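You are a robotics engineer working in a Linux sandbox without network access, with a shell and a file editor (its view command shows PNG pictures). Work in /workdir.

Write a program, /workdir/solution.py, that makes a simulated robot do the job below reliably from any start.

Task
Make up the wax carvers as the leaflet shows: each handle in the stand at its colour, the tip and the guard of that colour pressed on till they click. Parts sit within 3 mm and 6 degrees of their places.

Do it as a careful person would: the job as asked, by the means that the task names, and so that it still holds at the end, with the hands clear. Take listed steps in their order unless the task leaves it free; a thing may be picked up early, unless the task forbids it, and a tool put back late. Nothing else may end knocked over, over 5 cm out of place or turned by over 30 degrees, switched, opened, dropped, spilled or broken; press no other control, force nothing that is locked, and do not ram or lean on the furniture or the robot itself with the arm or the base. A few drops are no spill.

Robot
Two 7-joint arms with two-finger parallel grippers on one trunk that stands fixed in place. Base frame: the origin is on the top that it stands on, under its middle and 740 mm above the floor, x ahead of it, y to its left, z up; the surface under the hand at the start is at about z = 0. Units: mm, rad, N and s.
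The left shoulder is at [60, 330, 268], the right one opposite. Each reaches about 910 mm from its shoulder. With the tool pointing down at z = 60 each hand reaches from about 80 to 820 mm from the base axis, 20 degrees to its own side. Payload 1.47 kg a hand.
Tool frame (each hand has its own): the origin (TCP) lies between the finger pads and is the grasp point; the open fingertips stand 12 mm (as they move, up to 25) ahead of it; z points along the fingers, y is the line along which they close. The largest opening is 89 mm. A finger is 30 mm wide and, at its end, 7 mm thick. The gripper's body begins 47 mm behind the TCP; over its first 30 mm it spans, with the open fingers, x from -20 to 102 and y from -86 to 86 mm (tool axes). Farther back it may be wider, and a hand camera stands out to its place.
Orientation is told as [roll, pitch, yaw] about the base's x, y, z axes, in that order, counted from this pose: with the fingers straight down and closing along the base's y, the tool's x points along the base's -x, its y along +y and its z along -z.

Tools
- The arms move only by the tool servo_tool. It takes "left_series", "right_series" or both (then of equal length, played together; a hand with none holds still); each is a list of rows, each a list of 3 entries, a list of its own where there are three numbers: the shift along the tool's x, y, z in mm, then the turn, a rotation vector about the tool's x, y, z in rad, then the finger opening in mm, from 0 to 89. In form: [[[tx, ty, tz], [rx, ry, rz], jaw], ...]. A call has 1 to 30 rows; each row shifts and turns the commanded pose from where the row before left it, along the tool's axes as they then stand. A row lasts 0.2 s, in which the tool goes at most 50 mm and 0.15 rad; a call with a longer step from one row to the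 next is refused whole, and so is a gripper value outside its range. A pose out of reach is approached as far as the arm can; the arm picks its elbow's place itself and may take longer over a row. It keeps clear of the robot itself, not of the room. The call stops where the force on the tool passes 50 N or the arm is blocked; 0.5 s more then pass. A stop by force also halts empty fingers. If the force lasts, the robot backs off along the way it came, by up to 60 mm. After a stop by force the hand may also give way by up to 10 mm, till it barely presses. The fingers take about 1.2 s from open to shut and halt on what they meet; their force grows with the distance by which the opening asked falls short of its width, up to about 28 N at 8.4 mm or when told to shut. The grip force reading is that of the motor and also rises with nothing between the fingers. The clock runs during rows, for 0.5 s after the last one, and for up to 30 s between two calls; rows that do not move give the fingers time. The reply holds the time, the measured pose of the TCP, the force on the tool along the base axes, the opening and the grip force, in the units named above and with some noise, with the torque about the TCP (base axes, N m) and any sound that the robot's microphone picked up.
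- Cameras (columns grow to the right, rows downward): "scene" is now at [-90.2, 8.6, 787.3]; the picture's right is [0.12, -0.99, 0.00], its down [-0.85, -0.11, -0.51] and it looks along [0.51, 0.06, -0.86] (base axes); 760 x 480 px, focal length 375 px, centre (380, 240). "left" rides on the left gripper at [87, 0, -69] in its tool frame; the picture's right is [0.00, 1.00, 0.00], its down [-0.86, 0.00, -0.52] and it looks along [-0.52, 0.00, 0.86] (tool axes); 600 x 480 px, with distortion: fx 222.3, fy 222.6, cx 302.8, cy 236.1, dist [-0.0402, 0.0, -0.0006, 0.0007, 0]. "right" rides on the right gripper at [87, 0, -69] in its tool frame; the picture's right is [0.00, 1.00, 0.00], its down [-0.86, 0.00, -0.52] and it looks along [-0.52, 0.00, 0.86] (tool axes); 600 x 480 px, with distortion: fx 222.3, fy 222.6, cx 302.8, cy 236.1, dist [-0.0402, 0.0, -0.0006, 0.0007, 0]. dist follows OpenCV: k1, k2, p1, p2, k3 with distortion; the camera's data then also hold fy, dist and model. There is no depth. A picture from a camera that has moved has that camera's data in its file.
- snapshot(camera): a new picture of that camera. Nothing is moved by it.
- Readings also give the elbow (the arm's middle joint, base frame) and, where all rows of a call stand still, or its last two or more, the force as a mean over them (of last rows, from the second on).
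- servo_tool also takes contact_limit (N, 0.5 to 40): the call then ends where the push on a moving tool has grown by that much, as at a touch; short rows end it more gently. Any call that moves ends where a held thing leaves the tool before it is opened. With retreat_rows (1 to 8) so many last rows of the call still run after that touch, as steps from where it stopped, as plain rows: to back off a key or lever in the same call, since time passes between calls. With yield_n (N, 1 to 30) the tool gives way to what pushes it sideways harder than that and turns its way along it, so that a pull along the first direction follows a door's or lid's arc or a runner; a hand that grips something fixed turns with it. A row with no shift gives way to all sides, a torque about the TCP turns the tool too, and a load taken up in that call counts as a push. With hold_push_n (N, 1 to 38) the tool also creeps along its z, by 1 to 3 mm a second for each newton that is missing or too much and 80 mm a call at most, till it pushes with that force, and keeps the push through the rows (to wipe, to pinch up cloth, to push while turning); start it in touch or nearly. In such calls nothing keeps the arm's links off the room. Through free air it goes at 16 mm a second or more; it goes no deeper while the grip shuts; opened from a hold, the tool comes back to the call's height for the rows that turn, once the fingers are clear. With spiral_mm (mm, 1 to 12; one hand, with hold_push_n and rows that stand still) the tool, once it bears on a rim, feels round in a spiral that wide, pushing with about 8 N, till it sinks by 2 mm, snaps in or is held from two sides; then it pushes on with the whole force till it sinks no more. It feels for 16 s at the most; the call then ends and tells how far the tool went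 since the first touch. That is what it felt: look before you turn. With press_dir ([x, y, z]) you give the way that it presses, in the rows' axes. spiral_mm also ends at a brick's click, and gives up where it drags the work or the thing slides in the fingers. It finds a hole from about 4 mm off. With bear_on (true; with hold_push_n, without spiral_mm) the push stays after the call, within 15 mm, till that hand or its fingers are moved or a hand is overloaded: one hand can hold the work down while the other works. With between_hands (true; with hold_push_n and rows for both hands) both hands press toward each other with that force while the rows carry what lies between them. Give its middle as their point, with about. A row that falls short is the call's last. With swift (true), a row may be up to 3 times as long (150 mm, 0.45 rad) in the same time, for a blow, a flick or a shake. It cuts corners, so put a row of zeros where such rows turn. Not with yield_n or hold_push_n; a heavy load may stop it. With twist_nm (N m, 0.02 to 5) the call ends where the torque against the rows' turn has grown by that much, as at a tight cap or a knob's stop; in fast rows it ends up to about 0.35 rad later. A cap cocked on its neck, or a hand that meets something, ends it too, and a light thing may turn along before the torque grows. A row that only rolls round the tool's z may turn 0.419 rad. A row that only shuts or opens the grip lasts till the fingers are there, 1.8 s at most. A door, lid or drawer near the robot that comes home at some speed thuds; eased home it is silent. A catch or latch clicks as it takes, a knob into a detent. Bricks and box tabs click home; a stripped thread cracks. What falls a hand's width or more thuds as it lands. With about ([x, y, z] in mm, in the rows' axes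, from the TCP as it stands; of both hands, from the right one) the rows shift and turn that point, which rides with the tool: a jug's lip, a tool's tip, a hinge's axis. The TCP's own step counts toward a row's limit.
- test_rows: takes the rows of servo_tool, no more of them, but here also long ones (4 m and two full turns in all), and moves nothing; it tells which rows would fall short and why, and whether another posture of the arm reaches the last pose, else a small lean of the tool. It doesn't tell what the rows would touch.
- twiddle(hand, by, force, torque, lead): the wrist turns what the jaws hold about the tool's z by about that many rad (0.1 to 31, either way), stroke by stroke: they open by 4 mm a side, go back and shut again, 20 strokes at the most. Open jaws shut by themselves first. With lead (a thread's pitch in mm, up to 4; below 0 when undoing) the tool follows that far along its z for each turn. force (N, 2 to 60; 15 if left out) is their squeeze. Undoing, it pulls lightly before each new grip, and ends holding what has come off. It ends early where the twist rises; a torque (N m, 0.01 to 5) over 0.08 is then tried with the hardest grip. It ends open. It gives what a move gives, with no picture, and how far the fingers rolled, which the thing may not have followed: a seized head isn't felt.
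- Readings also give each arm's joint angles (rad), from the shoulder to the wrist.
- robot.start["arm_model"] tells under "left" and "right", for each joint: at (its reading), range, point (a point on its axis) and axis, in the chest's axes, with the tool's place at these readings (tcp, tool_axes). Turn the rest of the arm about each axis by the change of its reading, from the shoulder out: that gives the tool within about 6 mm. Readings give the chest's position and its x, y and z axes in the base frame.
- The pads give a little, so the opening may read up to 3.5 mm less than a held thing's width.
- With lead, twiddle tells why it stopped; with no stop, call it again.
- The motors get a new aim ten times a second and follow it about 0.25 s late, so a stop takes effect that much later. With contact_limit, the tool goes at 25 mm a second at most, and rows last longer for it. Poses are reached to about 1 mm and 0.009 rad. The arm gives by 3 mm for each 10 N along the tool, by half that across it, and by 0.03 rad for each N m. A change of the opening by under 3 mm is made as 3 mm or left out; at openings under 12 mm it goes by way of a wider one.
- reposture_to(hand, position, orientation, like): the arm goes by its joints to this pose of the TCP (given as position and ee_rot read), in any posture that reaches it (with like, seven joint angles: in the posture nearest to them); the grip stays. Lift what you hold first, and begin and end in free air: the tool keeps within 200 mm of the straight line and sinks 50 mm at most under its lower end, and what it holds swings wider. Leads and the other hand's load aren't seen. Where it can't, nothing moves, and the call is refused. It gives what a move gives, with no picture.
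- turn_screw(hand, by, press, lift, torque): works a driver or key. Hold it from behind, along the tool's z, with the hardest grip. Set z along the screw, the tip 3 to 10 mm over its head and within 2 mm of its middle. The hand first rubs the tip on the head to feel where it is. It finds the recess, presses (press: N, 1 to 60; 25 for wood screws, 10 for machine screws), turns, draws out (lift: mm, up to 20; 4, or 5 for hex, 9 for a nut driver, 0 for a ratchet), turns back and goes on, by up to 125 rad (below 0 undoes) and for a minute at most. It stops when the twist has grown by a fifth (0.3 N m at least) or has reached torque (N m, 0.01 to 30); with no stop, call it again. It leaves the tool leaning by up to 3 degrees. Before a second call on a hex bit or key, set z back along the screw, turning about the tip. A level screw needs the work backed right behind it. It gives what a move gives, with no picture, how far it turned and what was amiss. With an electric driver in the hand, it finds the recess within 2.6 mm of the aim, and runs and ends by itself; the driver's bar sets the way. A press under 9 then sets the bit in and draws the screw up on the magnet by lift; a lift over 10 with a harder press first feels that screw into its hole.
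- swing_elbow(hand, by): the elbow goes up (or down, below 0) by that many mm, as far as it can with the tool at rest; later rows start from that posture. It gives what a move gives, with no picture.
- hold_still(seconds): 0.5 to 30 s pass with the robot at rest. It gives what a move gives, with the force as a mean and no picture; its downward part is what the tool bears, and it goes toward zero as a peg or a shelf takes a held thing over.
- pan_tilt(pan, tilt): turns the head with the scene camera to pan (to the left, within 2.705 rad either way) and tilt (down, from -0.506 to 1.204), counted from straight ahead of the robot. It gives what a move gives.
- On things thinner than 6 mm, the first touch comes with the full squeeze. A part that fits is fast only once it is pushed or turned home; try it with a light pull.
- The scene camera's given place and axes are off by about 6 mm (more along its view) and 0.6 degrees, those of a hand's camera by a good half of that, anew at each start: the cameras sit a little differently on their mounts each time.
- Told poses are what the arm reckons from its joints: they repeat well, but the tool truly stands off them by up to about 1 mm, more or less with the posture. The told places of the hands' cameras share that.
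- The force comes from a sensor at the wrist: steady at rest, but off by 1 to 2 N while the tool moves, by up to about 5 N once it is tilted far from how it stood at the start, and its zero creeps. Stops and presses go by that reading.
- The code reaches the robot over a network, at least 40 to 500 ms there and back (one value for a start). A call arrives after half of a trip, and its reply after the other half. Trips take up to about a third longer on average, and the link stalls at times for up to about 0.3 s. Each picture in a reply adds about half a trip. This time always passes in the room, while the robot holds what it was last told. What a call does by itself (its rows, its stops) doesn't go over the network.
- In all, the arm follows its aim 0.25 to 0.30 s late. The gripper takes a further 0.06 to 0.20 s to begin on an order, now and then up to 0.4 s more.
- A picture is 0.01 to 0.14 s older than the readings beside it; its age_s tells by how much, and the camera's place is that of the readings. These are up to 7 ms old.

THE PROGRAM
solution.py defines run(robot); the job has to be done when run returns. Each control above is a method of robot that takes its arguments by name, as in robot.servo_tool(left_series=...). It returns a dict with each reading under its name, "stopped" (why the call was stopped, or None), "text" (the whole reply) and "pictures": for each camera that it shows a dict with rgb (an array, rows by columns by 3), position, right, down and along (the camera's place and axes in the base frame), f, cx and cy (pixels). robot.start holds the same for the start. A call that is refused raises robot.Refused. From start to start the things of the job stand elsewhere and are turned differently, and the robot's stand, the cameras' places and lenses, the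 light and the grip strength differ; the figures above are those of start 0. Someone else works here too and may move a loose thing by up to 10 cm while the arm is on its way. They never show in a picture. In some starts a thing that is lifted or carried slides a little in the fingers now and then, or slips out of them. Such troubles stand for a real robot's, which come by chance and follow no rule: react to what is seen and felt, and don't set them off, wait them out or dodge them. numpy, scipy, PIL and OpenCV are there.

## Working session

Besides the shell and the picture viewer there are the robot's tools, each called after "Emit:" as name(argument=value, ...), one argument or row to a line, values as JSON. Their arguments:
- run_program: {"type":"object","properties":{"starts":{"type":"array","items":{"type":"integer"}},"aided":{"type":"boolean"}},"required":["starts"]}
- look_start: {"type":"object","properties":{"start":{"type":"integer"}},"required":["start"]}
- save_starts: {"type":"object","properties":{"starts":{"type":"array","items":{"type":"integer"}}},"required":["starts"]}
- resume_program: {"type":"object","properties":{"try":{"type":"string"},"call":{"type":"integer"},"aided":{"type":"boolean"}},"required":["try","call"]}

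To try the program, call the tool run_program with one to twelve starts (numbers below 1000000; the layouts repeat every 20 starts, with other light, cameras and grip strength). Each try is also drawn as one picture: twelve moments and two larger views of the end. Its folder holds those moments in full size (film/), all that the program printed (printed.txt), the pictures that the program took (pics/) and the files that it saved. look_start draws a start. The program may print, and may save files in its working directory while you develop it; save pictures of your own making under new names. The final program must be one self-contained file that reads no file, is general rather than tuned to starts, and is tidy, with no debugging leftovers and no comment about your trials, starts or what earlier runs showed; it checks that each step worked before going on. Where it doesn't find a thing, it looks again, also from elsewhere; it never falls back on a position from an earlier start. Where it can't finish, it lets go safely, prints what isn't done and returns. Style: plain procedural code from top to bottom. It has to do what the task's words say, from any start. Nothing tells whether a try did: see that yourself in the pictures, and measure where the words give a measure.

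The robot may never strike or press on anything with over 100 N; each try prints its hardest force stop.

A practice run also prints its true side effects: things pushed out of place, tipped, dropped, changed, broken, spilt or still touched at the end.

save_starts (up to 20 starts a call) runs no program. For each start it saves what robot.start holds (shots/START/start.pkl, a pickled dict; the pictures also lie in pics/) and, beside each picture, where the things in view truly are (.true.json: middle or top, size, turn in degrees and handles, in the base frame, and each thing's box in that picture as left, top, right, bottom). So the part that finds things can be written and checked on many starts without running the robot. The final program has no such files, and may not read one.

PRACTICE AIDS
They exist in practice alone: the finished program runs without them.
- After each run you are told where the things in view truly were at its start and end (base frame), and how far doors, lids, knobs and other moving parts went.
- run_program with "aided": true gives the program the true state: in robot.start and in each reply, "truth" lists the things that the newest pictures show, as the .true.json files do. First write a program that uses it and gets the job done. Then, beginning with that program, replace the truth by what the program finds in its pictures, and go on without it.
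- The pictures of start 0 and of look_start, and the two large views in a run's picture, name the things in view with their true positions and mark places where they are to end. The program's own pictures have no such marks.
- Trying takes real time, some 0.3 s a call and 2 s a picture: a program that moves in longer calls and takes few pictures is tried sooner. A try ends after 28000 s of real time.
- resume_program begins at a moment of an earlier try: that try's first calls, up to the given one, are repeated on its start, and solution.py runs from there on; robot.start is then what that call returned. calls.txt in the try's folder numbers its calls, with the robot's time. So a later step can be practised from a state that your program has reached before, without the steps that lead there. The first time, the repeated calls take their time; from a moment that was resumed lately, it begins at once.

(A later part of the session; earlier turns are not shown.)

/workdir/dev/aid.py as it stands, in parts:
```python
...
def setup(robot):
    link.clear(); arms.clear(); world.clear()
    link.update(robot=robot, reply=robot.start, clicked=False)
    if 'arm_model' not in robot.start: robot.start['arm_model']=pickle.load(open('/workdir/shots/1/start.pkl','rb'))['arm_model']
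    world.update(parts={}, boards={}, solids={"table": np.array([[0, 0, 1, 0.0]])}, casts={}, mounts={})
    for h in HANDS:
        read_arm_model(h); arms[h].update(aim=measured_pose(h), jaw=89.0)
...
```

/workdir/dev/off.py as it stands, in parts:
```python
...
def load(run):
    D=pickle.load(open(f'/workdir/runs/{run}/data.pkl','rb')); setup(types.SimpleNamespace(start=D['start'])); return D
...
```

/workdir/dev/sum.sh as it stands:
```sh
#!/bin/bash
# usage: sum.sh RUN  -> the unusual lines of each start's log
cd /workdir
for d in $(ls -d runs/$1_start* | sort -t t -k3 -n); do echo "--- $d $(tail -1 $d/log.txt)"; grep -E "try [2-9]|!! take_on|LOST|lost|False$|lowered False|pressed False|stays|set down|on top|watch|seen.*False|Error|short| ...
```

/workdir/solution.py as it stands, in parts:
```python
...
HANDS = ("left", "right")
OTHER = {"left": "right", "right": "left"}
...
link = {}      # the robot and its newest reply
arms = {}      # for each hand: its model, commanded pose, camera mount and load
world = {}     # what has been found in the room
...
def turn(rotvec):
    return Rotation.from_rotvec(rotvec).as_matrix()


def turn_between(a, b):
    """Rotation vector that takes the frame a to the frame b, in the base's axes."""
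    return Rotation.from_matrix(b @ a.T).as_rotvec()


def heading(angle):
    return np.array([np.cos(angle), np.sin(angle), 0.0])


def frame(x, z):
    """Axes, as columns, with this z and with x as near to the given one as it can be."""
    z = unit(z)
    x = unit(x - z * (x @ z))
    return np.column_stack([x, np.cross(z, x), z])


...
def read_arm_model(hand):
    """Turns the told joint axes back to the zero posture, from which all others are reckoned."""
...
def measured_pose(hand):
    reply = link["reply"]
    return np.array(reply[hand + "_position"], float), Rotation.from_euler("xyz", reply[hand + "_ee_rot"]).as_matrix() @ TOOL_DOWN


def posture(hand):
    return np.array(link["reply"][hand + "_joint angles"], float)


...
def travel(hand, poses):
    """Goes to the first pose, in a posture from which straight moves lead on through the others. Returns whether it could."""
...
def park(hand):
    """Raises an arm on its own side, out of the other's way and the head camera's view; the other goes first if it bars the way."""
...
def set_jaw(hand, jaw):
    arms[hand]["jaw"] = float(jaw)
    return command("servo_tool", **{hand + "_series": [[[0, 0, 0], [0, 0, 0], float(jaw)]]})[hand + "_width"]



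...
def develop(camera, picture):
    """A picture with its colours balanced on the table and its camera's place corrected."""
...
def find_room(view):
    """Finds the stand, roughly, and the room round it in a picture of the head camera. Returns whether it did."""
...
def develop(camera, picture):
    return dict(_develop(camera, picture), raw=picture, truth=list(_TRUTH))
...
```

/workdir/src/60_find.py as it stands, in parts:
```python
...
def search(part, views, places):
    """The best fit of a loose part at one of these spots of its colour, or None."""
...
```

```bash
cd /workdir && dev/sum.sh 022 200 14; grep -n -A14 "blue tip try 1" runs/022_start46/log.txt | cut -c1-220;  grep -n -A14 "blue tip try 1" runs/022_start49/log.txt | cut -c1-220
```

```text
--- runs/022_start43 [1162] cpu 93.89827222699999
[316]     servo right {'contact_limit': 6} [ 295.6 -146.3  103.7] F [0.2 0.3 0.2] w 12.9 stopped in row 9 (right hand): contact
[319]     servo right {'hold_push_n': 10, 'spiral_mm': 5} [ 294.3 -146.5   94.5] F [0.2 0.5 1.1] w 12.9 the right tool went since the first touch: [-1.3, -0.7, -9.0] | stopped in row 5 (right hand): i
[491]     servo right {'contact_limit': 7} [296.6 -49.7 139. ] F [-0.1  0.4  0.2] w 9.5 stopped in row 15 (right hand): contact
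[544]     servo left {'contact_limit': 7} [295.8  44.8 137.2] F [0.3 0.1 0.7] w 9.5 stopped in row 16 (left hand): contact
[586]     servo left {'contact_limit': 7} [ 294.8 -147.   138.6] F [0.1 0.3 0.8] w 9.5 stopped in row 16 (left hand): contact
[636]     servo right {'contact_limit': 7} [298.2 -98.  142.1] F [-0.3  0.9 -0.2] w 9.5 stopped in row 16 (right hand): contact
[685]     servo right {'contact_limit': 7} [295.9  -2.2 137.7] F [0.2 1.3 0.2] w 9.9 heard: snap | stopped in row 20 (right hand): contact
[874]     servo right {'contact_limit': 3} [ 421.2 -119.4   26.6] F [-0.3  0.9  0.4] w 16.0 stopped in row 8 (right hand): contact
[876]  set down [ 393.5 -135.4    8.1]
[876] == the brown guard try 2 right
[972]     servo right {'contact_limit': 3} [ 484.9 -383.1   26.1] F [0.6 0.7 0.1] w 16.0 stopped in row 8 (right hand): contact
[975]  set down [ 429.3 -376.4    8.1]
[975] == the red guard try 2 right
[1077]     servo right {'contact_limit': 3} [ 463.2 -404.    29.9] F [0.3 0.5 0.5] w 16.0 stopped in row 8 (right hand): contact
--- runs/022_start44 [969] cpu 87.267270892
[432]     servo right {'contact_limit': 7} [295.8   0.5 138.9] F [-0.2  0.   0.5] w 9.7 stopped in row 15 (right hand): contact
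[475]     servo right {'contact_limit': 7} [296.6  97.2 138.9] F [0.5 0.  0.7] w 9.7 stopped in row 16 (right hand): contact
[514]     servo right {'contact_limit': 7} [294.4 -95.7 138.3] F [0.  0.  0.1] w 9.7 stopped in row 17 (right hand): contact
[557]     servo right {'contact_limit': 7} [295.8 -47.5 138. ] F [ 0.1  0.2 -0.2] w 10.1 stopped in row 15 (right hand): contact
[599]     servo right {'contact_limit': 7} [295.8  48.5 141.8] F [0.1 0.1 0.8] w 10.1 stopped in row 15 (right hand): contact
[820]     servo right {'contact_limit': 3} [ 512.3 -298.9   26.3] F [-0.1  0.   0.9] w 15.8 stopped in row 9 (right hand): contact
[823]  set down [ 468.5 -302.2    7.6]
[895] == the brown guard try 2 right
--- runs/022_start46 [1421] cpu 142.468032921
[501]     servo right {'contact_limit': 7} [146.5   1.3 140.7] F [ 0.4 -0.2 -0.1] w 9.7 stopped in row 16 (right hand): contact
[530]     servo right {'contact_limit': 7} [ 161.1 -277.9   62.4] F [-0.1 -0.2  0.8] w 27.6 right hand out of reach, approached as far as the arm can: row 2 (row 2: the arm would meet the robot's body
[532]   !! take_on the fingers met something on the way to it
[602]     servo left {'contact_limit': 7} [145.2 -96.  141.8] F [-0.1  0.2  0.6] w 9.9 stopped in row 16 (left hand): contact
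[635]     servo right {'contact_limit': 7} [ 167.7 -324.3   74.6] F [0.3 0.4 0.5] w 27.6 right hand out of reach, approached as far as the arm can: row 2 (row 2: the arm would meet the robot's body; s
[638]   !! take_on the fingers met something on the way to it
[658]    REFUSED reposture_to right [0.25, -1.78, -1.11, 3.05, -0.77, 1.9, 1.41] from [0.17, -1.41, -0.74, 2.8, -0.5, 1.59, 0.84] it found no way there; nothing moved
[660]    REFUSED reposture_to right [0.25, -1.78, -1.11, 3.05, -0.77, 1.9, 1.41] from [0.17, -1.41, -0.74, 2.8, -0.5, 1.59, 0.83] it found no way there; nothing moved
[661]    REFUSED reposture_to right [0.25, -1.78, -1.11, 3.05, -0.77, 1.9, 1.41] from [0.17, -1.41, -0.74, 2.8, -0.5, 1.59, 0.83] it found no way there; nothing moved
[661]    REFUSED reposture_to right [0.09, -1.55, -0.97, 3.08, -0.64, 1.71, 1.21] from [0.17, -1.41, -0.74, 2.8, -0.5, 1.59, 0.83] it found no way there; nothing moved
[663]    REFUSED reposture_to right [0.09, -1.55, -0.97, 3.08, -0.64, 1.71, 1.21] from [0.17, -1.41, -0.74, 2.8, -0.5, 1.59, 0.83] it found no way there; nothing moved
[665]    REFUSED reposture_to right [0.09, -1.55, -0.97, 3.08, -0.64, 1.71, 1.21] from [0.17, -1.41, -0.74, 2.8, -0.5, 1.59, 0.83] it found no way there; nothing moved
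[679]     servo right {'contact_limit': 7} [ 162.3 -365.7   69.5] F [0.3 0.4 0.3] w 27.6 right hand out of reach, approached as far as the arm can: row 2 (row 2: the arm would meet the robot's body; s
[681]   !! take_on the fingers met something on the way to it
--- runs/022_start49 [1256] cpu 127.767124377
[364]     servo right {'contact_limit': 5} [197.3 -47.1 126.8] F [-0.7 -0.8  0.3] w 12.8 stopped in row 9 (right hand): contact
[368]     servo right {'hold_push_n': 10, 'spiral_mm': 5} [197.3 -47.7  94.5] F [-0.5 -0.7  0.1] w 12.8 the right tool went since the first touch: [-0.3, -0.7, -31.9] | stopped in row 5 (right hand): 
[489]     servo left {'contact_limit': 7} [196.7   0.  139.2] F [-0.1  0.2  0.1] w 10.0 stopped in row 16 (left hand): contact
[542]     servo right {'contact_limit': 7} [197.1  97.1 142.7] F [-0.5 -0.1  1. ] w 10.0 stopped in row 15 (right hand): contact
[603]     servo left {'contact_limit': 7} [195.7 -96.8 144.4] F [-0.2  0.5  1.2] w 9.6 stopped in row 14 (left hand): contact
[624]    REFUSED reposture_to right [0.74, -1.51, -0.93, 3.09, -0.61, 1.69, 1.17] from [0.53, -0.7, 0.02, 2.3, 0.01, 1.54, 0.21] it found no way there; nothing moved
[625]    REFUSED reposture_to right [0.74, -1.51, -0.93, 3.09, -0.61, 1.69, 1.17] from [0.53, -0.7, 0.02, 2.3, 0.01, 1.54, 0.21] it found no way there; nothing moved
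[627]    REFUSED reposture_to right [0.74, -1.51, -0.93, 3.09, -0.61, 1.69, 1.17] from [0.53, -0.7, 0.02, 2.3, 0.01, 1.54, 0.21] it found no way there; nothing moved
[640]     servo right {'contact_limit': 7} [ 162.3 -292.9   65.1] F [-1.  -0.5 -0.1] w 27.6 right hand out of reach, approached as far as the arm can: row 2 (row 2: the arm would meet the robot's body
[642]   !! take_on the fingers met something on the way to it
[670]     servo right {'contact_limit': 7} [ 170.5 -338.5   77.4] F [-0.7 -0.2  0.1] w 27.6 right hand out of reach, approached as far as the arm can: row 2 (row 2: the arm would meet the robot's body
[674]   !! take_on the fingers met something on the way to it
[680] == the blue tip try 2 left
[723]     servo left {'contact_limit': 7} [ 162.1 -293.    63.4] F [ 0.4  0.4 -0.5] w 27.6 left hand out of reach, approached as far as the arm can: row 2 (row 2: the arm would meet the robot's body; 
--- runs/022_start50 [1032] cpu 95.63342329599999
[454]     servo left {'contact_limit': 7} [295.6  49.8 133.3] F [-0.5 -0.1  0.6] w 10.0 heard: snap | stopped in row 19 (left hand): contact
[495]     servo right {'contact_limit': 7} [297.3 146.5 134.1] F [-0.1  0.   1.1] w 10.0 heard: snap | stopped in row 20 (right hand): contact
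[531]     servo right {'contact_limit': 7} [295.2 -46.  137.3] F [-0.1  0.2  0. ] w 10.0 stopped in row 17 (right hand): contact
[574]     servo right {'contact_limit': 7} [295.    2.3 133.4] F [ 0.  -0.1  0.5] w 10.0 heard: snap | stopped in row 20 (right hand): contact
[612]     servo right {'contact_limit': 7} [296.5  98.  137.1] F [-0.2  0.1  0.7] w 10.0 stopped in row 17 (right hand): contact
[798]     repos right {} [ 473.8 -128.9  177.7] F [-1.   2.8 -2.2] w 0.0 heard: thud | stopped (right hand): the held thing left the tool
[798]   !! reposture the right arm was stopped (right hand): the held thing left the tool; the commanded pose is now the measured one
[798]   !! hand_over the right arm was stopped (right hand): the held thing left the tool; the commanded pose is now the measured one
[798]   !! take_on the right arm was stopped (right hand): the held thing left the tool; the commanded pose is now the measured one
[802]  LOST ['the brown guard']
[932] == the brown guard try 2 right
[957]     repos right {} [457.8 -79.8  98.5] F [-0.2  0.7 -0.5] w 0.0 stopped (right hand): the held thing left the tool
[957]   !! reposture the right arm was stopped (right hand): the held thing left the tool; the commanded pose is now the measured one
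[957]   !! hand_over the right arm was stopped (right hand): the held thing left the tool; the commanded pose is now the measured one
--- runs/022_start52 [888] cpu 82.12224150499999
[204]     servo left {'contact_limit': 6} [295.7 145.6 103.4] F [-0.8  0.6 -0.4] w 12.9 stopped in row 9 (left hand): contact
[211]     servo left {'hold_push_n': 10, 'spiral_mm': 5} [294.4 144.6  94.2] F [0.3 1.  0.8] w 12.9 the left tool went since the first touch: [-1.4, -1.3, -2.8] | stopped in row 5 (left hand): it sank
[412]     servo left {'contact_limit': 7} [296.2  49.9 139.1] F [0.2 0.2 0.5] w 10.1 stopped in row 15 (left hand): contact
[456]     servo right {'contact_limit': 7} [294.2 147.4 138.9] F [-0.5 -0.7  0.6] w 10.1 stopped in row 16 (right hand): contact
[497]     servo right {'contact_limit': 7} [295.6 -45.3 137.7] F [-0.3 -0.4 -0.3] w 10.1 stopped in row 17 (right hand): contact
[534]     servo right {'contact_limit': 7} [294.6   3.4 137.5] F [ 0.  -0.3  0.7] w 10.1 stopped in row 15 (right hand): contact
[574]     servo right {'contact_limit': 7} [294.4  98.4 137.3] F [ 0.4 -0.2 -0.4] w 10.1 stopped in row 17 (right hand): contact
[822]     servo right {'contact_limit': 3} [ 504.3 -341.    26.5] F [0.2 0.2 0. ] w 15.6 stopped in row 8 (right hand): contact
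[824]  set down [ 448.3 -339.2    8.3]
[824] == the blue guard try 2 right
72:[611] == the blue tip try 1 right
73-[623]  refresh [ 156.9 -323.9    9. ] [0.0, 0.0, 1.0] 0.54 err [-0.1  0.1  0. ] tilt 0.0/0
74-[635]     servo right {'contact_limit': 7} [ 167.7 -324.3   74.6] F [0.3 0.4 0.5] w 27.6 right hand out of reach, approached as far as the arm can: row 2 (row 2: the arm would meet the robot's body; short by 18.0 mm a
75-[638]   !! pick_up the fingers met something on the way to it
76-[638]   !! take_on the fingers met something on the way to it
77-[646] == the purple tip try 1 right
78-[658]    REFUSED reposture_to right [0.25, -1.78, -1.11, 3.05, -0.77, 1.9, 1.41] from [0.17, -1.41, -0.74, 2.8, -0.5, 1.59, 0.84] it found no way there; nothing moved
79-[660]    REFUSED reposture_to right [0.25, -1.78, -1.11, 3.05, -0.77, 1.9, 1.41] from [0.17, -1.41, -0.74, 2.8, -0.5, 1.59, 0.83] it found no way there; nothing moved
80-[661]    REFUSED reposture_to right [0.25, -1.78, -1.11, 3.05, -0.77, 1.9, 1.41] from [0.17, -1.41, -0.74, 2.8, -0.5, 1.59, 0.83] it found no way there; nothing moved
81-[661]    REFUSED reposture_to right [0.09, -1.55, -0.97, 3.08, -0.64, 1.71, 1.21] from [0.17, -1.41, -0.74, 2.8, -0.5, 1.59, 0.83] it found no way there; nothing moved
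82-[663]    REFUSED reposture_to right [0.09, -1.55, -0.97, 3.08, -0.64, 1.71, 1.21] from [0.17, -1.41, -0.74, 2.8, -0.5, 1.59, 0.83] it found no way there; nothing moved
83-[665]    REFUSED reposture_to right [0.09, -1.55, -0.97, 3.08, -0.64, 1.71, 1.21] from [0.17, -1.41, -0.74, 2.8, -0.5, 1.59, 0.83] it found no way there; nothing moved
84-[667]  refresh [ 156.2 -364.4    9. ] [0.0, 0.0, 1.0] 0.53 err [ 0.2 -0.4  0. ] tilt 0.0/0
85-[679]     servo right {'contact_limit': 7} [ 162.3 -365.7   69.5] F [0.3 0.4 0.3] w 27.6 right hand out of reach, approached as far as the arm can: row 2 (row 2: the arm would meet the robot's body; short by 13.0 mm a
86-[681]   !! pick_up the fingers met something on the way to it
78:[612] == the blue tip try 1 right
79-[624]    REFUSED reposture_to right [0.74, -1.51, -0.93, 3.09, -0.61, 1.69, 1.17] from [0.53, -0.7, 0.02, 2.3, 0.01, 1.54, 0.21] it found no way there; nothing moved
80-[625]    REFUSED reposture_to right [0.74, -1.51, -0.93, 3.09, -0.61, 1.69, 1.17] from [0.53, -0.7, 0.02, 2.3, 0.01, 1.54, 0.21] it found no way there; nothing moved
81-[627]    REFUSED reposture_to right [0.74, -1.51, -0.93, 3.09, -0.61, 1.69, 1.17] from [0.53, -0.7, 0.02, 2.3, 0.01, 1.54, 0.21] it found no way there; nothing moved
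82-[629]  refresh [ 156.1 -295.5    9. ] [0.0, 0.0, 1.0] 0.55 err [ 0.1 -0.5  0. ] tilt 0.0/0
83-[640]     servo right {'contact_limit': 7} [ 162.3 -292.9   65.1] F [-1.  -0.5 -0.1] w 27.6 right hand out of reach, approached as far as the arm can: row 2 (row 2: the arm would meet the robot's body; short by 8.0 mm
84-[642]   !! pick_up the fingers met something on the way to it
85-[642]   !! take_on the fingers met something on the way to it
86-[650] == the purple tip try 1 right
87-[660]  refresh [ 159.8 -335.9    9. ] [0.0, 0.0, 1.0] 0.56 err [ 0.8 -0.9  0. ] tilt 0.0/0
88-[670]     servo right {'contact_limit': 7} [ 170.5 -338.5   77.4] F [-0.7 -0.2  0.1] w 27.6 right hand out of reach, approached as far as the arm can: row 2 (row 2: the arm would meet the robot's body; short by 21.0 m
89-[674]   !! pick_up the fingers met something on the way to it
90-[674]   !! take_on the fingers met something on the way to it
91-[680] == the blue tip try 2 left
92-[707]  refresh [ 156.5 -295.2    9. ] [0.0, 0.0, 1.0] 0.48 err [ 0.5 -0.2  0. ] tilt 0.0/0
```

```bash
cd /workdir && ls runs/022_start46 | head; grep -n "meet the robot" runs/022_start46/log.txt runs/022_start49/log.txt | cut -c1-330; sed -n 1,5p runs/022_start46/calls.txt | cut -c1-300; cat dev/v5.py dev/x2.py dev/off.py
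```

```text
calls.txt
data.pkl
film
film.png
log.txt
pics
printed.txt
solution.py
runs/022_start46/log.txt:60:[530]     servo right {'contact_limit': 7} [ 161.1 -277.9   62.4] F [-0.1 -0.2  0.8] w 27.6 right hand out of reach, approached as far as the arm can: row 2 (row 2: the arm would meet the robot's body; short by 5.0 mm and 0.0 rad)
runs/022_start46/log.txt:74:[635]     servo right {'contact_limit': 7} [ 167.7 -324.3   74.6] F [0.3 0.4 0.5] w 27.6 right hand out of reach, approached as far as the arm can: row 2 (row 2: the arm would meet the robot's body; short by 18.0 mm and 0.0 rad)
runs/022_start46/log.txt:85:[679]     servo right {'contact_limit': 7} [ 162.3 -365.7   69.5] F [0.3 0.4 0.3] w 27.6 right hand out of reach, approached as far as the arm can: row 2 (row 2: the arm would meet the robot's body; short by 13.0 mm and 0.0 rad)
runs/022_start46/log.txt:99:[785]     servo left {'contact_limit': 7} [ 169.4 -319.8   77.4] F [ 0.1  0.  -0.1] w 27.6 left hand out of reach, approached as far as the arm can: row 2 (row 2: the arm would meet the robot's body; short by 20.0 mm and 0.0 rad)
runs/022_start46/log.txt:110:[839]     servo left {'contact_limit': 7} [ 168.9 -360.5   77.4] F [ 0.1 -0.4 -0.2] w 18.8 left hand out of reach, approached as far as the arm can: row 2 (row 2: the arm would meet the robot's body; short by 21.0 mm and 0.0 rad)
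runs/022_start46/log.txt:115:[878]     servo right {'contact_limit': 7} [ 163.  -365.6   68.7] F [0.4 0.3 0.3] w 27.6 right hand out of reach, approached as far as the arm can: row 2 (row 2: the arm would meet the robot's body; short by 12.0 mm and 0.0 rad)
runs/022_start46/log.txt:120:[915]     servo right {'contact_limit': 7} [ 169.9 -320.1   80.6] F [ 0.5 -0.3  0.5] w 27.6 right hand out of reach, approached as far as the arm can: row 1 (row 1: the arm would meet the robot's body; short by 4.0 mm and 0.0 rad)
runs/022_start46/log.txt:125:[965]     servo left {'contact_limit': 7} [ 169.1 -319.9   77.7] F [-0.1 -0.1 -0.1] w 27.6 left hand out of reach, approached as far as the arm can: row 2 (row 2: the arm would meet the robot's body; short by 21.0 mm and 0.0 rad)
runs/022_start46/log.txt:136:[1022]     servo left {'contact_limit': 7} [ 175.5 -359.5   60.6] F [ 0.2  0.1 -0.1] w 27.6 left hand out of reach, approached as far as the arm can: row 2 (row 2: the arm would meet the robot's body; short by 7.0 mm and 0.0 rad)
runs/022_start46/log.txt:141:[1062]     servo right {'contact_limit': 7} [ 156.8 -392.6   68.1] F [-0.8  2.1  0.7] w 27.6 right hand out of reach, approached as far as the arm can: row 2 (row 2: the arm would meet the robot's body; short by 18.0 mm and 0.0 rad)
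runs/022_start46/log.txt:146:[1116]     servo left {'contact_limit': 7} [ 176.  -313.8   63.1] F [ 0.3 -0.2  0.2] w 27.6 left hand out of reach, approached as far as the arm can: row 2 (row 2: the arm would meet the robot's body; short by 10.0 mm and 0.0 rad)
runs/022_start49/log.txt:83:[640]     servo right {'contact_limit': 7} [ 162.3 -292.9   65.1] F [-1.  -0.5 -0.1] w 27.6 right hand out of reach, approached as far as the arm can: row 2 (row 2: the arm would meet the robot's body; short by 8.0 mm and 0.0 rad)
runs/022_start49/log.txt:88:[670]     servo right {'contact_limit': 7} [ 170.5 -338.5   77.4] F [-0.7 -0.2  0.1] w 27.6 right hand out of reach, approached as far as the arm can: row 2 (row 2: the arm would meet the robot's body; short by 21.0 mm and 0.0 rad)
runs/022_start49/log.txt:93:[723]     servo left {'contact_limit': 7} [ 162.1 -293.    63.4] F [ 0.4  0.4 -0.5] w 27.6 left hand out of reach, approached as far as the arm can: row 2 (row 2: the arm would meet the robot's body; short by 7.0 mm and 0.0 rad)
runs/022_start49/log.txt:98:[761]     servo left {'contact_limit': 7} [ 166.7 -334.6   67.2] F [ 0.1  0.7 -0.3] w 27.6 left hand out of reach, approached as far as the arm can: row 2 (row 2: the arm would meet the robot's body; short by 10.0 mm and 0.0 rad)
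runs/022_start49/log.txt:106:[805]     servo right {'contact_limit': 7} [ 161.9 -292.8   62.4] F [-0.5 -0.6  0. ] w 27.6 right hand out of reach, approached as far as the arm can: row 2 (row 2: the arm would meet the robot's body; short by 5.0 mm and 0.0 rad)
runs/022_start49/log.txt:111:[838]     servo right {'contact_limit': 7} [ 169.9 -338.5   72. ] F [-0.5  0.1  0.2] w 27.6 right hand out of reach, approached as far as the arm can: row 2 (row 2: the arm would meet the robot's body; short by 16.0 mm and 0.0 rad)
runs/022_start49/log.txt:116:[891]     servo left {'contact_limit': 7} [ 155.2 -265.7   69.4] F [ 0.4  0.8 -0.4] w 27.6 left hand out of reach, approached as far as the arm can: row 2 (row 2: the arm would meet the robot's body; short by 20.0 mm and 0.0 rad)
runs/022_start49/log.txt:121:[936]     servo left {'contact_limit': 7} [ 168.4 -335.7   68.3] F [ 0.4  0.7 -0.6] w 27.6 left hand out of reach, approached as far as the arm can: row 2 (row 2: the arm would meet the robot's body; short by 12.0 mm and 0.0 rad)
runs/022_start49/log.txt:126:[972]     servo right {'contact_limit': 7} [ 156.3 -267.5   67.3] F [-0.6 -0.7 -0.3] w 27.6 right hand out of reach, approached as far as the arm can: row 2 (row 2: the arm would meet the robot's body; short by 19.0 mm and 0.0 rad)
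runs/022_start49/log.txt:131:[1008]     servo right {'contact_limit': 7} [ 174.4 -361.5   70.2] F [-0.5  0.1  0.5] w 27.6 right hand out of reach, approached as far as the arm can: row 2 (row 2: the arm would meet the robot's body; short by 21.0 mm and 0.0 rad)
1 2.7 s reposture_to
2 5.2 s reposture_to
3 7.6 s reposture_to
4 10.1 s reposture_to
5 10.4 s snapshot
exec(open('/workdir/dev/off.py').read())
keeps('019_start40')
def parts_gap(h,q,oq=PARKED):
    q=np.array(q,float)[None]
    L,G=arm_balls(h,q,30); L=L[0];G=G[0]; ow=arms[h]['owner']
    OL,OG=arm_balls(OTHER[h],oq[None],30); OL=OL[0];OG=OG[0]
    mine={f'L{i}':L[ow==i] for i in range(7)}; mine['G']=G
    theirs={'post':CAMERA_POST,**{f'o{i}':OL[ow==i] for i in range(7)},'oG':OG}
    out=[]
    for a,A in mine.items():
        for b,B in theirs.items():
            if a not in('L0','L1'): out.append((float(gap_to_balls(A,B)),a,b))
    for a in ('L4','L5','L6','G'):
        for b in ('L0','L1','L2','L3','L4','L5'):
            ia=7 if a=='G' else int(a[1])
            if ia-int(b[1])>=3 or (a,b)==('G','L5'): out.append((float(gap_to_balls(mine[a],mine[b])),a,b))
    return [(round(g),a,b) for g,a,b in sorted(out)[:5]]
if __name__=='__main__':
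  for h,q in (('left',[1.16,0.77,0.25,1.27,0.06,1.38,0.73]),('left',[1.24,0.77,0.14,1.22,0.1,1.41,0.64]),('left',[1.37,0.73,0.03,1.32,-0.2,1.29,-0.67]),('left',[1.46,0.84,-0.05,1.13,-0.19,1.44,-0.67]),('right',[1.38,0.65,-0.01,1.46,-0.18,1.22,-0.67]),('right',[1.48,0.59,-0.14,1.56,-0.1,1.18,-0.71]),('right',[1.69,-1.94,-0.96,3.07,-0.87,2.21,0.45]),('right',[1.37,-1.8,-1.07,2.96,-0.84,2.17,0.73]),('right',[1.26,-1.5,-0.78,2.69,-0.64,2.12,0.42]),('right',[-0.14,-1.69,-0.73,2.82,-0.2,1.9,0.18]),('right',[0.41,-1.89,-0.18,2.68,-0.59,1.81,0.09]),('right',[-0.66,-1.07,1.33,2.3,1.04,1.41,0.17]),('right',[-0.62,-1.08,1.29,2.3,1.04,1.4,0.11]),('left',[1.11,-0.52,0.1,2.35,-0.52,-0.88,-0.3])):
    p,a=pose_of(h,np.array(q)); print(h,q,p.round(),a[:,0].round(1),parts_gap(h,q))

import pickle
def self_gap(hand, Q):
    links, gripper = arm_balls(hand, Q, 30); owner = arms[hand]["owner"]
    rest = np.hstack(arm_balls(OTHER[hand], posture(OTHER[hand])[None], 30))[0]
    sw = np.concatenate([links[:, owner >= 2], gripper], 1); outer = np.concatenate([links[:, owner >= 5], gripper], 1)
    return np.minimum.reduce([gap_to_balls(sw, CAMERA_POST), gap_to_balls(sw, rest), gap_to_balls(outer, links[:, owner <= 2])])
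def room_gap(hand, Q):
    links, gripper = arm_balls(hand, Q, 30)
    return np.minimum(thing_gap(links[:, arms[hand]["owner"] >= 3]), thing_gap(gripper))
REC = []
def go(hand, q, tag):
    p, a = pose_of(hand, q); f = posture(hand)
    try:
        r = command("reposture_to", hand=hand, position=p.tolist(), like=q.tolist(), orientation=Rotation.from_matrix(a @ TOOL_DOWN).as_euler("xyz").tolist())
        arms[hand].update(parked=False, aim=measured_pose(hand))
        REC.append(dict(hand=hand, tag=tag, f=f, q=q, got=posture(hand), other=posture(OTHER[hand]), stopped=r['stopped'], clock=r['clock']))
        return np.abs(posture(hand) - q).max() < 0.25
    except link['robot'].Refused as e:
        REC.append(dict(hand=hand, tag=tag, f=f, q=q, got=None, other=posture(OTHER[hand]), stopped=str(e)))
        return False
def goto(hand, q):
    way = route(hand, q)
    return way is not None and all(go(hand, w, 'route') for w in way)
def run(robot):
    link.update(robot=robot, reply=robot.start, clicked=False)
    world.update(parts={}, boards={}, solids={"table": np.array([[0, 0, 1, 60.0]])}, casts={}, mounts={})
    for hand in HANDS:
        read_arm_model(hand)
        arms[hand].update(aim=measured_pose(hand), jaw=89.0)
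    find_room(develop("scene", robot.start["pictures"]["scene"]))
    R = np.random.default_rng(int(abs(robot.start['left_position'][0]) * 10))
    for hand in HANDS: park(hand); set_jaw(hand, 30)
    try:
        for hand in HANDS:
            n = 0
            while n < 45:
                p = np.array([R.uniform(40, 400), R.uniform(-480, 480), R.uniform(90, 240)])
                a = frame(heading(R.uniform(0, 7)), -Z + heading(R.uniform(0, 7)) * R.uniform(0, 1.2))
                Q = postures_for(hand, p, a)
                if not len(Q): continue
                q = Q[R.integers(len(Q))]
                if not -5 < self_gap(hand, q[None])[0] < 12: continue
                S = q + np.linspace(0, 0.8, 80)[:, None] * (PARKED - q); g = self_gap(hand, S)
                if g.max() < 50: continue
                k = np.argmax(g > 50); S, g = S[:k + 1], g[:k + 1]
                if room_gap(hand, S).min() < 15: continue
                n += 1
                if not goto(hand, S[-1]): continue
                for want in (40, 35, 31, 28, 25, 22, 19, 16, 12, 8, 4):
                    if want < g.min() or not go(hand, S[np.flatnonzero(g <= want).max()], 'near'): break
                go(hand, S[-1], 'back')
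            goto(hand, PARKED)
            for i in range(110):
                while True:
                    q = posture(hand) + R.normal(0, 1, 7) * R.uniform(0.3, 1.1) * [1, .7, .7, .7, 1, 1, 1.8] + 0.3 * (PARKED - posture(hand))
                    S = np.linspace(posture(hand), q, 30)
                    if within_range(hand, q[None])[0] and min(self_gap(hand, S)[3:].min(), room_gap(hand, S)[3:].min()) > 45: break
                    if R.uniform() < 0.01: goto(hand, PARKED)
                go(hand, q, 'free')
            goto(hand, PARKED)
    finally:
        pickle.dump(dict(rec=REC, start=robot.start), open('rec.pkl', 'wb'))
import sys,pickle,types,time,glob
for f in sorted(glob.glob('/workdir/src/*.py')): exec(compile(open(f).read(),f,'exec'))
exec(open('/workdir/dev/aid.py').read())
np.set_printoptions(precision=2,suppress=True,linewidth=200)
def load(run):
    D=pickle.load(open(f'/workdir/runs/{run}/data.pkl','rb')); setup(types.SimpleNamespace(start=D['start'])); return D
def save(im,name='a'): cv2.imwrite(f'/workdir/pics/{name}.png',np.clip(im,0,255).astype(np.uint8)[:,:,::-1])
def tile(ims,cols):
    h=max(i.shape[0] for i in ims);w=max(i.shape[1] for i in ims)
    o=np.zeros((h*((len(ims)+cols-1)//cols),w*cols,3),np.float32)
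    for k,i in enumerate(ims): o[k//cols*h:k//cols*h+i.shape[0],k%cols*w:k%cols*w+i.shape[1]]=i
    return o
def shot(s):
    S=pickle.load(open(f'/workdir/shots/{s}/start.pkl','rb')); setup(types.SimpleNamespace(start=S)); return S
RUNS=sorted(p.split('/')[-1] for p in glob.glob('/workdir/runs/01[45]_start*'))
RUNS=sorted(RUNS,key=lambda r:int(r.split('start')[1]))
def scene(run,tags=('parked','stand','survey')):
    D=load(run); world['mounts']=D['mounts']
    v=develop('scene',D['data'][0]['pic']); find_room(v); world['stand']=D['stand']
    f=fit_mount([v],True)
    if f is not None: world['mounts']['scene']=f[3:]; find_room(remounted(v,f[3:]))
    else: print('no scene fit')
    world['stand']=D['stand']; world['solids']['stand']=block(D['stand']['middle'],D['stand']['angle'],254,64,STAND_TOP)
    V=[dict(develop(d['cam'],d['pic']),tag=d['tag']) for d in D['data'] if d['tag'] in tags]
    T={}
    for d in D['data']:
        for t in d['truth']: T[(t['name'],tuple(t['centre']))]=t
    world['parts']={(k,c):dict(kind=k,colour=c) for k in SHAPES for c in COLOURS}
    return D,V,list(T.values())
LEN=dict(handle=97,tip=54,guard=63)
def error(p,T):
    c=p['foot']+p['axis']*(LEN[p['kind']]-4*(p['kind']=='tip' and p['colour']=='red'))/2
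    key={'handle':'carver handle','tip':' tip','guard':'tip guard'}[p['kind']]
    cand=[t for t in T if t['name'].endswith(key) and (p['kind']=='guard' or NAMES[t['name'].split()[0]]==p['colour'])]
    t=min(cand,key=lambda t:np.linalg.norm(c-t['centre']))
    return c-t['centre'],t
def keeps(run):
    D=pickle.load(open(f'/workdir/runs/{run}/data.pkl','rb')); setup(types.SimpleNamespace(start=D['start']))
    world.update(D['world']); return D['keep']
def views_of(k):
    return [dict(develop(v['cam'],dict(v['pic'],rgb=cv2.imdecode(v['pic']['rgb'],1))),truth=v['truth']) for v in k['views']]
def crop(view,place,half=50,zoom=4,gain=1.0,marks=()):
    u,v=project(view,place); M=np.array([[zoom,0,zoom*(half-u)],[0,zoom,zoom*(half-v)]])
    im=np.clip(cv2.warpAffine(view['rgb']*gain,M,(2*half*zoom,2*half*zoom),flags=cv2.INTER_CUBIC),0,255)
    for m in marks:
        p=(project(view,m)-[u,v]+half)*zoom; cv2.circle(im,tuple(int(round(x)) for x in p),2,(0,255,255),-1)
    return im
```

View /workdir/runs/022_start46/film.png

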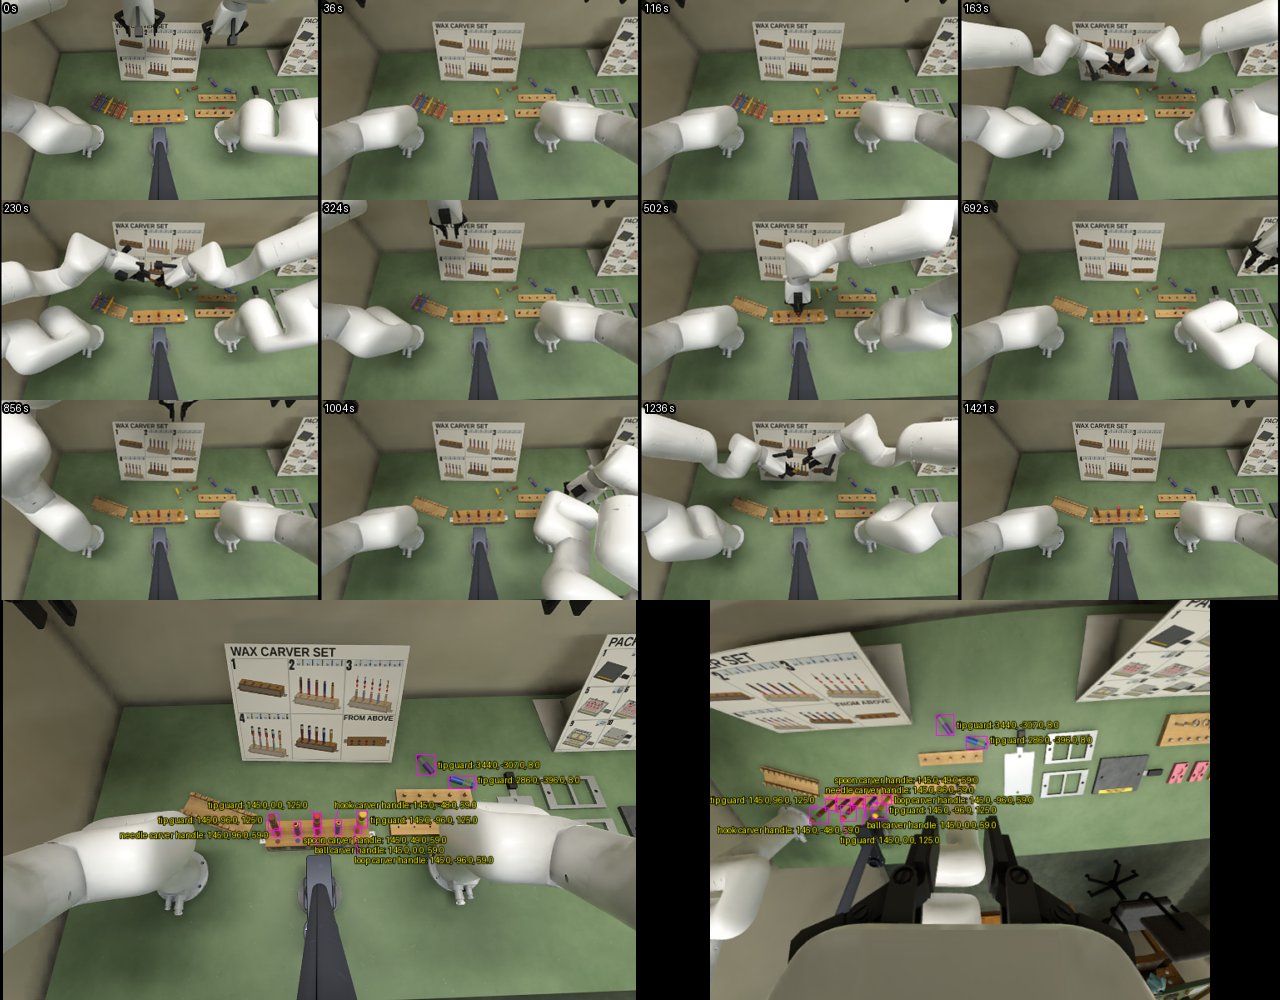

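```bash
cd /workdir && cat > dev/x3.py <<'EOF'

import pickle, re
def run(robot):
    link.update(robot=robot, reply=robot.start, clicked=False)
    world.update(parts={}, boards={}, solids={"table": np.array([[0, 0, 1, 60.0]])}, casts={}, mounts={})
    for hand in HANDS:
        read_arm_model(hand)
        arms[hand].update(aim=measured_pose(hand), jaw=89.0)
    find_room(develop("scene", robot.start["pictures"]["scene"]))
    for hand in HANDS: park(hand); set_jaw(hand, 28)
    foot = arms['right']['points'][0] * [1, 1, 0]
    REC = []
    def pose_at(r, z, lean, yaw, ang):
        out = heading(ang)
        zt = -np.cos(lean) * Z - np.sin(lean) * out
        return foot + r * out + z * Z, frame(out, zt) @ turn(yaw * Z)
    try:
        for hand, ang in (('right', 0.0), ('left', 0.0), ('left', 0.9)):
            park(OTHER[hand])
            for yaw in (0, np.pi / 2, np.pi):
                if not travel(hand, [pose_at(220, 160, 0.3, yaw, ang)]):
                    print('no way', hand, yaw); continue
                for jaw in (19, 28):
                    set_jaw(hand, jaw)
                    for lean in np.radians([0, 8, 16, 25, 36, 47]):
                        for z in (30, 40, 48, 56, 66, 80, 100, 130):
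                            p0, a0 = arms[hand]['aim']
                            p1, a1 = pose_at(200, z, lean, yaw, ang); p2, _ = pose_at(50, z, lean, yaw, ang)
                            rows = [[(a0.T @ (p1 - p0)).tolist(), (a0.T @ turn_between(a0, a1)).tolist(), jaw], [(a1.T @ (p2 - p1)).tolist(), [0, 0, 0], jaw]]
                            r = robot.test_rows(**{hand + '_series': rows})
                            REC.append(dict(hand=hand, ang=ang, yaw=yaw, jaw=jaw, lean=lean, z=z, q=posture(hand), oq=posture(OTHER[hand]), p1=p1, a1=a1, p2=p2, text=r['text'], keys=list(r)))
        for hand in HANDS: park(hand)
    finally:
        pickle.dump(dict(rec=REC, start=robot.start), open('rec.pkl', 'wb'))
    print(len(REC), REC[0]['text'], REC[0]['keys'])
EOF
cat src/*.py dev/x3.py > solution.py
```

```text
(no output)
```

Emit:
run_program(
  starts=[46],
  aided=true,
)

```text
start 46: the program ran to its end; ended at 277 s after 605 calls; force stops 0; side effects: none; picture: runs/023_start46/film.png
truly, at the start (base frame, mm): needle carver handle middle [205.0, 221.0, 23.0], turned -113.0 degrees; spoon carver handle middle [248.0, 320.0, 23.0], turned -113.0 degrees; ball carver handle middle [191.0, 188.0, 23.0], turned -113.0 degrees; hook carver handle middle [234.0, 288.0, 23.0], turned -113.0 degrees; loop carver handle middle [219.0, 254.0, 23.0], turned -113.0 degrees; needle tip middle [159.0, -284.0, 36.0], turned -92.0 degrees; tip guard middle [307.0, -190.0, 8.0], turned 111.0 degrees; spoon tip middle [156.0, -364.0, 36.0], turned -92.0 degrees; tip guard middle [344.0, -307.0, 8.0], turned 33.0 degrees; ball tip middle [161.0, -204.0, 34.0], turned -92.0 degrees; tip guard middle [186.0, -318.0, 8.0], turned -3.0 degrees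; hook tip middle [157.0, -324.0, 36.0], turned -92.0 degrees; tip guard middle [286.0, -396.0, 8.0], turned -23.0 degrees; loop tip middle [160.0, -244.0, 36.0], turned -92.0 degrees; tip guard middle [279.0, -109.0, 8.0], turned -159.0 degrees; carver set leaflet middle [462.0, -9.0, 133.0], turned -93.0 degrees
truly, at the end (base frame, mm): needle carver handle middle [205.0, 221.0, 23.0], turned -113.0 degrees; spoon carver handle middle [248.0, 320.0, 23.0], turned -113.0 degrees; ball carver handle middle [191.0, 188.0, 23.0], turned -113.0 degrees; hook carver handle middle [234.0, 288.0, 23.0], turned -113.0 degrees; loop carver handle middle [219.0, 254.0, 23.0], turned -113.0 degrees; needle tip middle [159.0, -284.0, 36.0], turned -92.0 degrees; tip guard middle [307.0, -190.0, 8.0], turned 111.0 degrees; spoon tip middle [156.0, -364.0, 36.0], turned -92.0 degrees; tip guard middle [344.0, -307.0, 8.0], turned 33.0 degrees; ball tip middle [161.0, -204.0, 34.0], turned -92.0 degrees; tip guard middle [186.0, -318.0, 8.0], turned -3.0 degrees; hook tip middle [157.0, -324.0, 36.0], turned -92.0 degrees; tip guard middle [286.0, -396.0, 8.0], turned -23.0 degrees; loop tip middle [160.0, -244.0, 36.0], turned -92.0 degrees; tip guard middle [279.0, -109.0, 8.0], turned -159.0 degrees
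no way left 0
no way left 1.5707963267948966
no way left 3.141592653589793
576 right hand would fall short: row 2 (row 2: joint 4 at its end (1 is at the shoulder); short by 130.0 mm and 0.0 rad; no clear posture reaches the last pose from here) ['stopped', 'text', 'right hand would fall short', 'truth', 'pictures']
```

```bash
cd /workdir && cat > dev/v6.py <<'EOF'
exec(open('/workdir/dev/off.py').read())
import re
D=pickle.load(open('/workdir/runs/023_start46/rec.pkl','rb')); setup(types.SimpleNamespace(start=D['start']))
R=D['rec']
from collections import defaultdict
T=defaultdict(dict)
for r in R:
    m=re.search(r'row (\d): ([^;]*); short by ([\d.]+) mm',r['text'])
    if not m: s='ok'
    else:
        why='B' if 'body' in m.group(2) else 'J'
        r['row']=int(m.group(1)); r['why']=why; r['short']=float(m.group(3))
        s=f"{why}{50+r['short']:.0f}" if r['row']==2 else f"1{why}"
    T[(r['hand'],r['ang'],round(r['yaw'],1),r['jaw'])].setdefault(round(np.degrees(r['lean'])),[]).append(s)
if __name__=='__main__':
  for k,v in T.items():
    print(k)
    for l,s in v.items(): print('  ',l,' '.join(f'{x:>5}' for x in s))
  print(set(re.sub(r'[\d.]+','N',r['text']) for r in R))
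EOF
python3 dev/v6.py
```

```text
('right', 0.0, 0, 19)
   0  J180  J172  J170  J166  J161  J154  J140  B130
   8  B147  J137  J133  J126  J121  J113  B112  B108
   16  B108  B106  B105  B106  J124  B118  B106   B95
   25  J100  B105  B108  B109  B109  B109  B109   B98
   36  B100  B107  B112  B112  B112  B112  B112  B100
   47  B103  B114  B114  B114  B114  B114  B109  B103
('right', 0.0, 0, 28)
   0  J180  J172  J170  J166  J161  J154  J140  B130
   8  B147  J137  J133  J126  J121  J113  B112  B108
   16  B108  B106  B105  B105  J124  B118  B105   B94
   25   J98  B103  B108  B108  B108  B108  B108   B97
   36  B100  B107  B111  B111  B111  B111  B111   B99
   47  B103  B112  B112  B112  B112  B112  B108  B102
('right', 0.0, 1.6, 19)
   0  J180  J172  J170  J166  J161  J154  J140  B128
   8  B150  B144  J133  B131  B130  B128  B137  B123
   16  J136  J135  J131  B120  J124  B120  B120  B117
   25  B122  B114  B114  B114  B114  B114  B111  B108
   36  B112  B114  B114  B114  B114  B114  B112  B103
   47  B114  B114  B114  B114  B114  B114  B109  B103
('right', 0.0, 1.6, 28)
   0  J180  J172  J170  J166  J161  J154  J140  B130
   8  B150  B144  J133  B131  B131  B131  B137  B128
   16  J136  J135  J131  B123  J124  B123  B123  B120
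   25  B122  B119  B119  B119  B119  B119  B114  B111
   36  B117  B118  B118  B118  B118  B118  B114  B106
   47  B117  B117  B117  B117  B117  B117  B106  B106
('right', 0.0, 3.1, 19)
   0    1B    1B    1B    1B    1B  B200  B179  B174
   8  B180  B173  B173  B169  B169  B164  B164  B155
   16  B155  B155  B155  B153  B150  B150  B147  B150
   25  B136  B136  B136  B134  B133  B130  B128  B137
   36  B116  B113  B113  B113  B112  B112  B112  B116
   47  B103  B113  B113  B114  B113  B123  B125  B136
('right', 0.0, 3.1, 28)
   0    1B    1B    1B    1B    1B  B200  B179  B174
   8  B180  B173  B173  B169  B169  B164  B164  B155
   16  B155  B155  B155  B153  B150  B150  B147  B150
   25  B136  B136  B136  B134  B133  B130  B128  B137
   36  B116  B113  B113  B113  B111  B111  B111  B116
   47  B103  B112  B112  B112  B113  B112  B125  B136
('left', 0.9, 0, 19)
   0  J149  J150  J150  J150  J150  J150  J150  J169
   8  J119  J120  J122  J123  J125  J125  J128  J153
   16   J97   J97   J98  J100  J100  J102  J119  J137
   25   B94   B98  B102  B103  B103  B103  B103  J119
   36   B95  B102  B106  B106  B106  B106  B106   J98
   47   B98  B108  B108  B108  B108  B108  B103   B95
('left', 0.9, 0, 28)
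   0  J149  J150  J150  J150  J150  J150  J150  J169
   8  J119  J120  J122  J123  J125  J125  J128  J153
   16   J97   J97   J98  J100  J100  J102  J119  J137
   25   B94   B98  B102  B103  B103  B103  B103  J119
   36   B95  B102  B106  B105  B106  B105  B105   J98
   47   B98  B108  B108  B108  B108  B108  B103   B95
('left', 0.9, 1.6, 19)
   0  J149  J149  J149  J149  J149  J156  J160  J159
   8  B133  B133  J123  J122  J127  J136  J137  J142
   16  B125  B119  B114  B114  B114  B114  J114  J127
   25  B114  B106  B106  B106  B106  B106  B105  J109
   36  B105  B107  B107  B107  B107  B107  B106   B96
   47  B106  B108  B108  B108  B108  B108  B103   B97
('left', 0.9, 1.6, 28)
   0  J149  J149  J149  J149  J149  J156  J160  J159
   8  B136  B134  J125  J125  J127  J136  J137  J142
   16  B128  B120  B117  B117  B117  B117  J117  J127
   25  B114  B111  B111  B111  B111  B111  B108  J109
   36  B110  B111  B111  B111  B111  B111  B107   B99
   47  B109  B111  B111  B111  B111  B111   B98   B98
('left', 0.9, 3.1, 19)
   0  B175  B175  B175  B175  B175  B175  J172  J178
   8  B162  B162  B162  B162  B161  B158  J159  J189
   16  B147  B147  B147  B147  B144  J145  J142  J186
   25  B130  B130  B128  B127  J127  J125  J141  J173
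   36  B106  B106  B106  B106  J106  J106  J136  J150
   47   B98  B108  B108  B108  B108  B108  J114  J127
('left', 0.9, 3.1, 28)
   0  B175  B175  B175  B175  B175  B175  J172  J178
   8  B162  B162  B162  B162  B161  B158  J159  J189
   16  B147  B147  B147  B147  B144  J145  J142  J186
   25  B130  B130  B128  B127  J127  J125  J141  J173
   36  B106  B106  B106  B106  J106  J105  J136  J150
   47   B98  B108  B108  B108  B108  B108  J114  J127
{'right hand would fall short: row N (row N: joint N, N at its end (N is at the shoulder); short by N mm and N rad; no clear posture reaches the last pose from here)', 'right hand would fall short: row N (row N: joint N at its end (N is at the shoulder); short by N mm and N rad; no clear posture reaches the last pose from here)', "right hand would fall short: row N (row N: the arm would meet the robot's body; short by N mm and N rad; no clear posture reaches the last pose from here)", "right hand would fall short: row N, N (row N: the arm would meet the robot's body; short by N mm and N rad; no clear posture reaches the last pose from here)", 'left hand would fall short: row N (row N: the arm would meet the other arm; short by N mm and N rad; no clear posture reaches the last pose from here)', "left hand would fall short: row N (row N: the arm would meet the robot's body; short by N mm and N rad; no clear posture reaches the last pose from here)"}
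```

```bash
cd /workdir && cat > dev/x3.py <<'EOF'

import pickle, re
def run(robot):
    link.update(robot=robot, reply=robot.start, clicked=False)
    world.update(parts={}, boards={}, solids={"table": np.array([[0, 0, 1, 60.0]])}, casts={}, mounts={})
    for hand in HANDS:
        read_arm_model(hand)
        arms[hand].update(aim=measured_pose(hand), jaw=89.0)
    find_room(develop("scene", robot.start["pictures"]["scene"]))
    for hand in HANDS: park(hand); set_jaw(hand, 28)
    REC = []
    def pose_at(r, z, lean, yaw, ang):
        out = heading(ang)
        zt = -np.cos(lean) * Z - np.sin(lean) * out
        return foot + r * out + z * Z, frame(out, zt) @ turn(yaw * Z)
    try:
        for hand, angs in (('right', (-1.2, -0.8, -0.4, 0.0, 0.4, 0.8, 1.2, 1.57)), ('left', (0.4, 0, -0.4, -0.8, -1.2))):
            foot = arms[hand]['points'][0] * [1, 1, 0]
            park(OTHER[hand])
            for ang in angs:
                yaw, jaw = 0, 19
                if not travel(hand, [pose_at(200, 160, 0.55, yaw, ang)]):
                    print('no way', hand, ang); continue
                set_jaw(hand, jaw)
                for lean in np.radians([20, 28, 47]):
                    for z in (20, 30, 35, 40, 45, 50, 56, 80, 100, 115, 130, 160):
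                        p0, a0 = arms[hand]['aim']
                        p1, a1 = pose_at(140, z, lean, yaw, ang); p2, _ = pose_at(80, z, lean, yaw, ang)
                        rows = [[(a0.T @ (p1 - p0)).tolist(), (a0.T @ turn_between(a0, a1)).tolist(), jaw], [(a1.T @ (p2 - p1)).tolist(), [0, 0, 0], jaw]]
                        r = robot.test_rows(**{hand + '_series': rows})
                        REC.append(dict(hand=hand, ang=ang, yaw=yaw, jaw=jaw, lean=lean, z=z, q=posture(hand), oq=posture(OTHER[hand]), p1=p1, a1=a1, p2=p2, text=r['text'], keys=list(r)))
        for hand in HANDS: park(hand)
    finally:
        pickle.dump(dict(rec=REC, start=robot.start), open('rec.pkl', 'wb'))
    print(len(REC))
EOF
cat src/*.py dev/x3.py > solution.py; sed -i "s#runs/023_start46#runs/'+(sys.argv[1] if len(sys.argv)>1 else '023')+'_start46#; s#50+r\['short'\]#np.linalg.norm((r['p2']-arms['right' if r['p2'][1]<0 else 'left']['points'][0])[:2])+r['short']#" dev/v6.py
```

```text
(no output)
```

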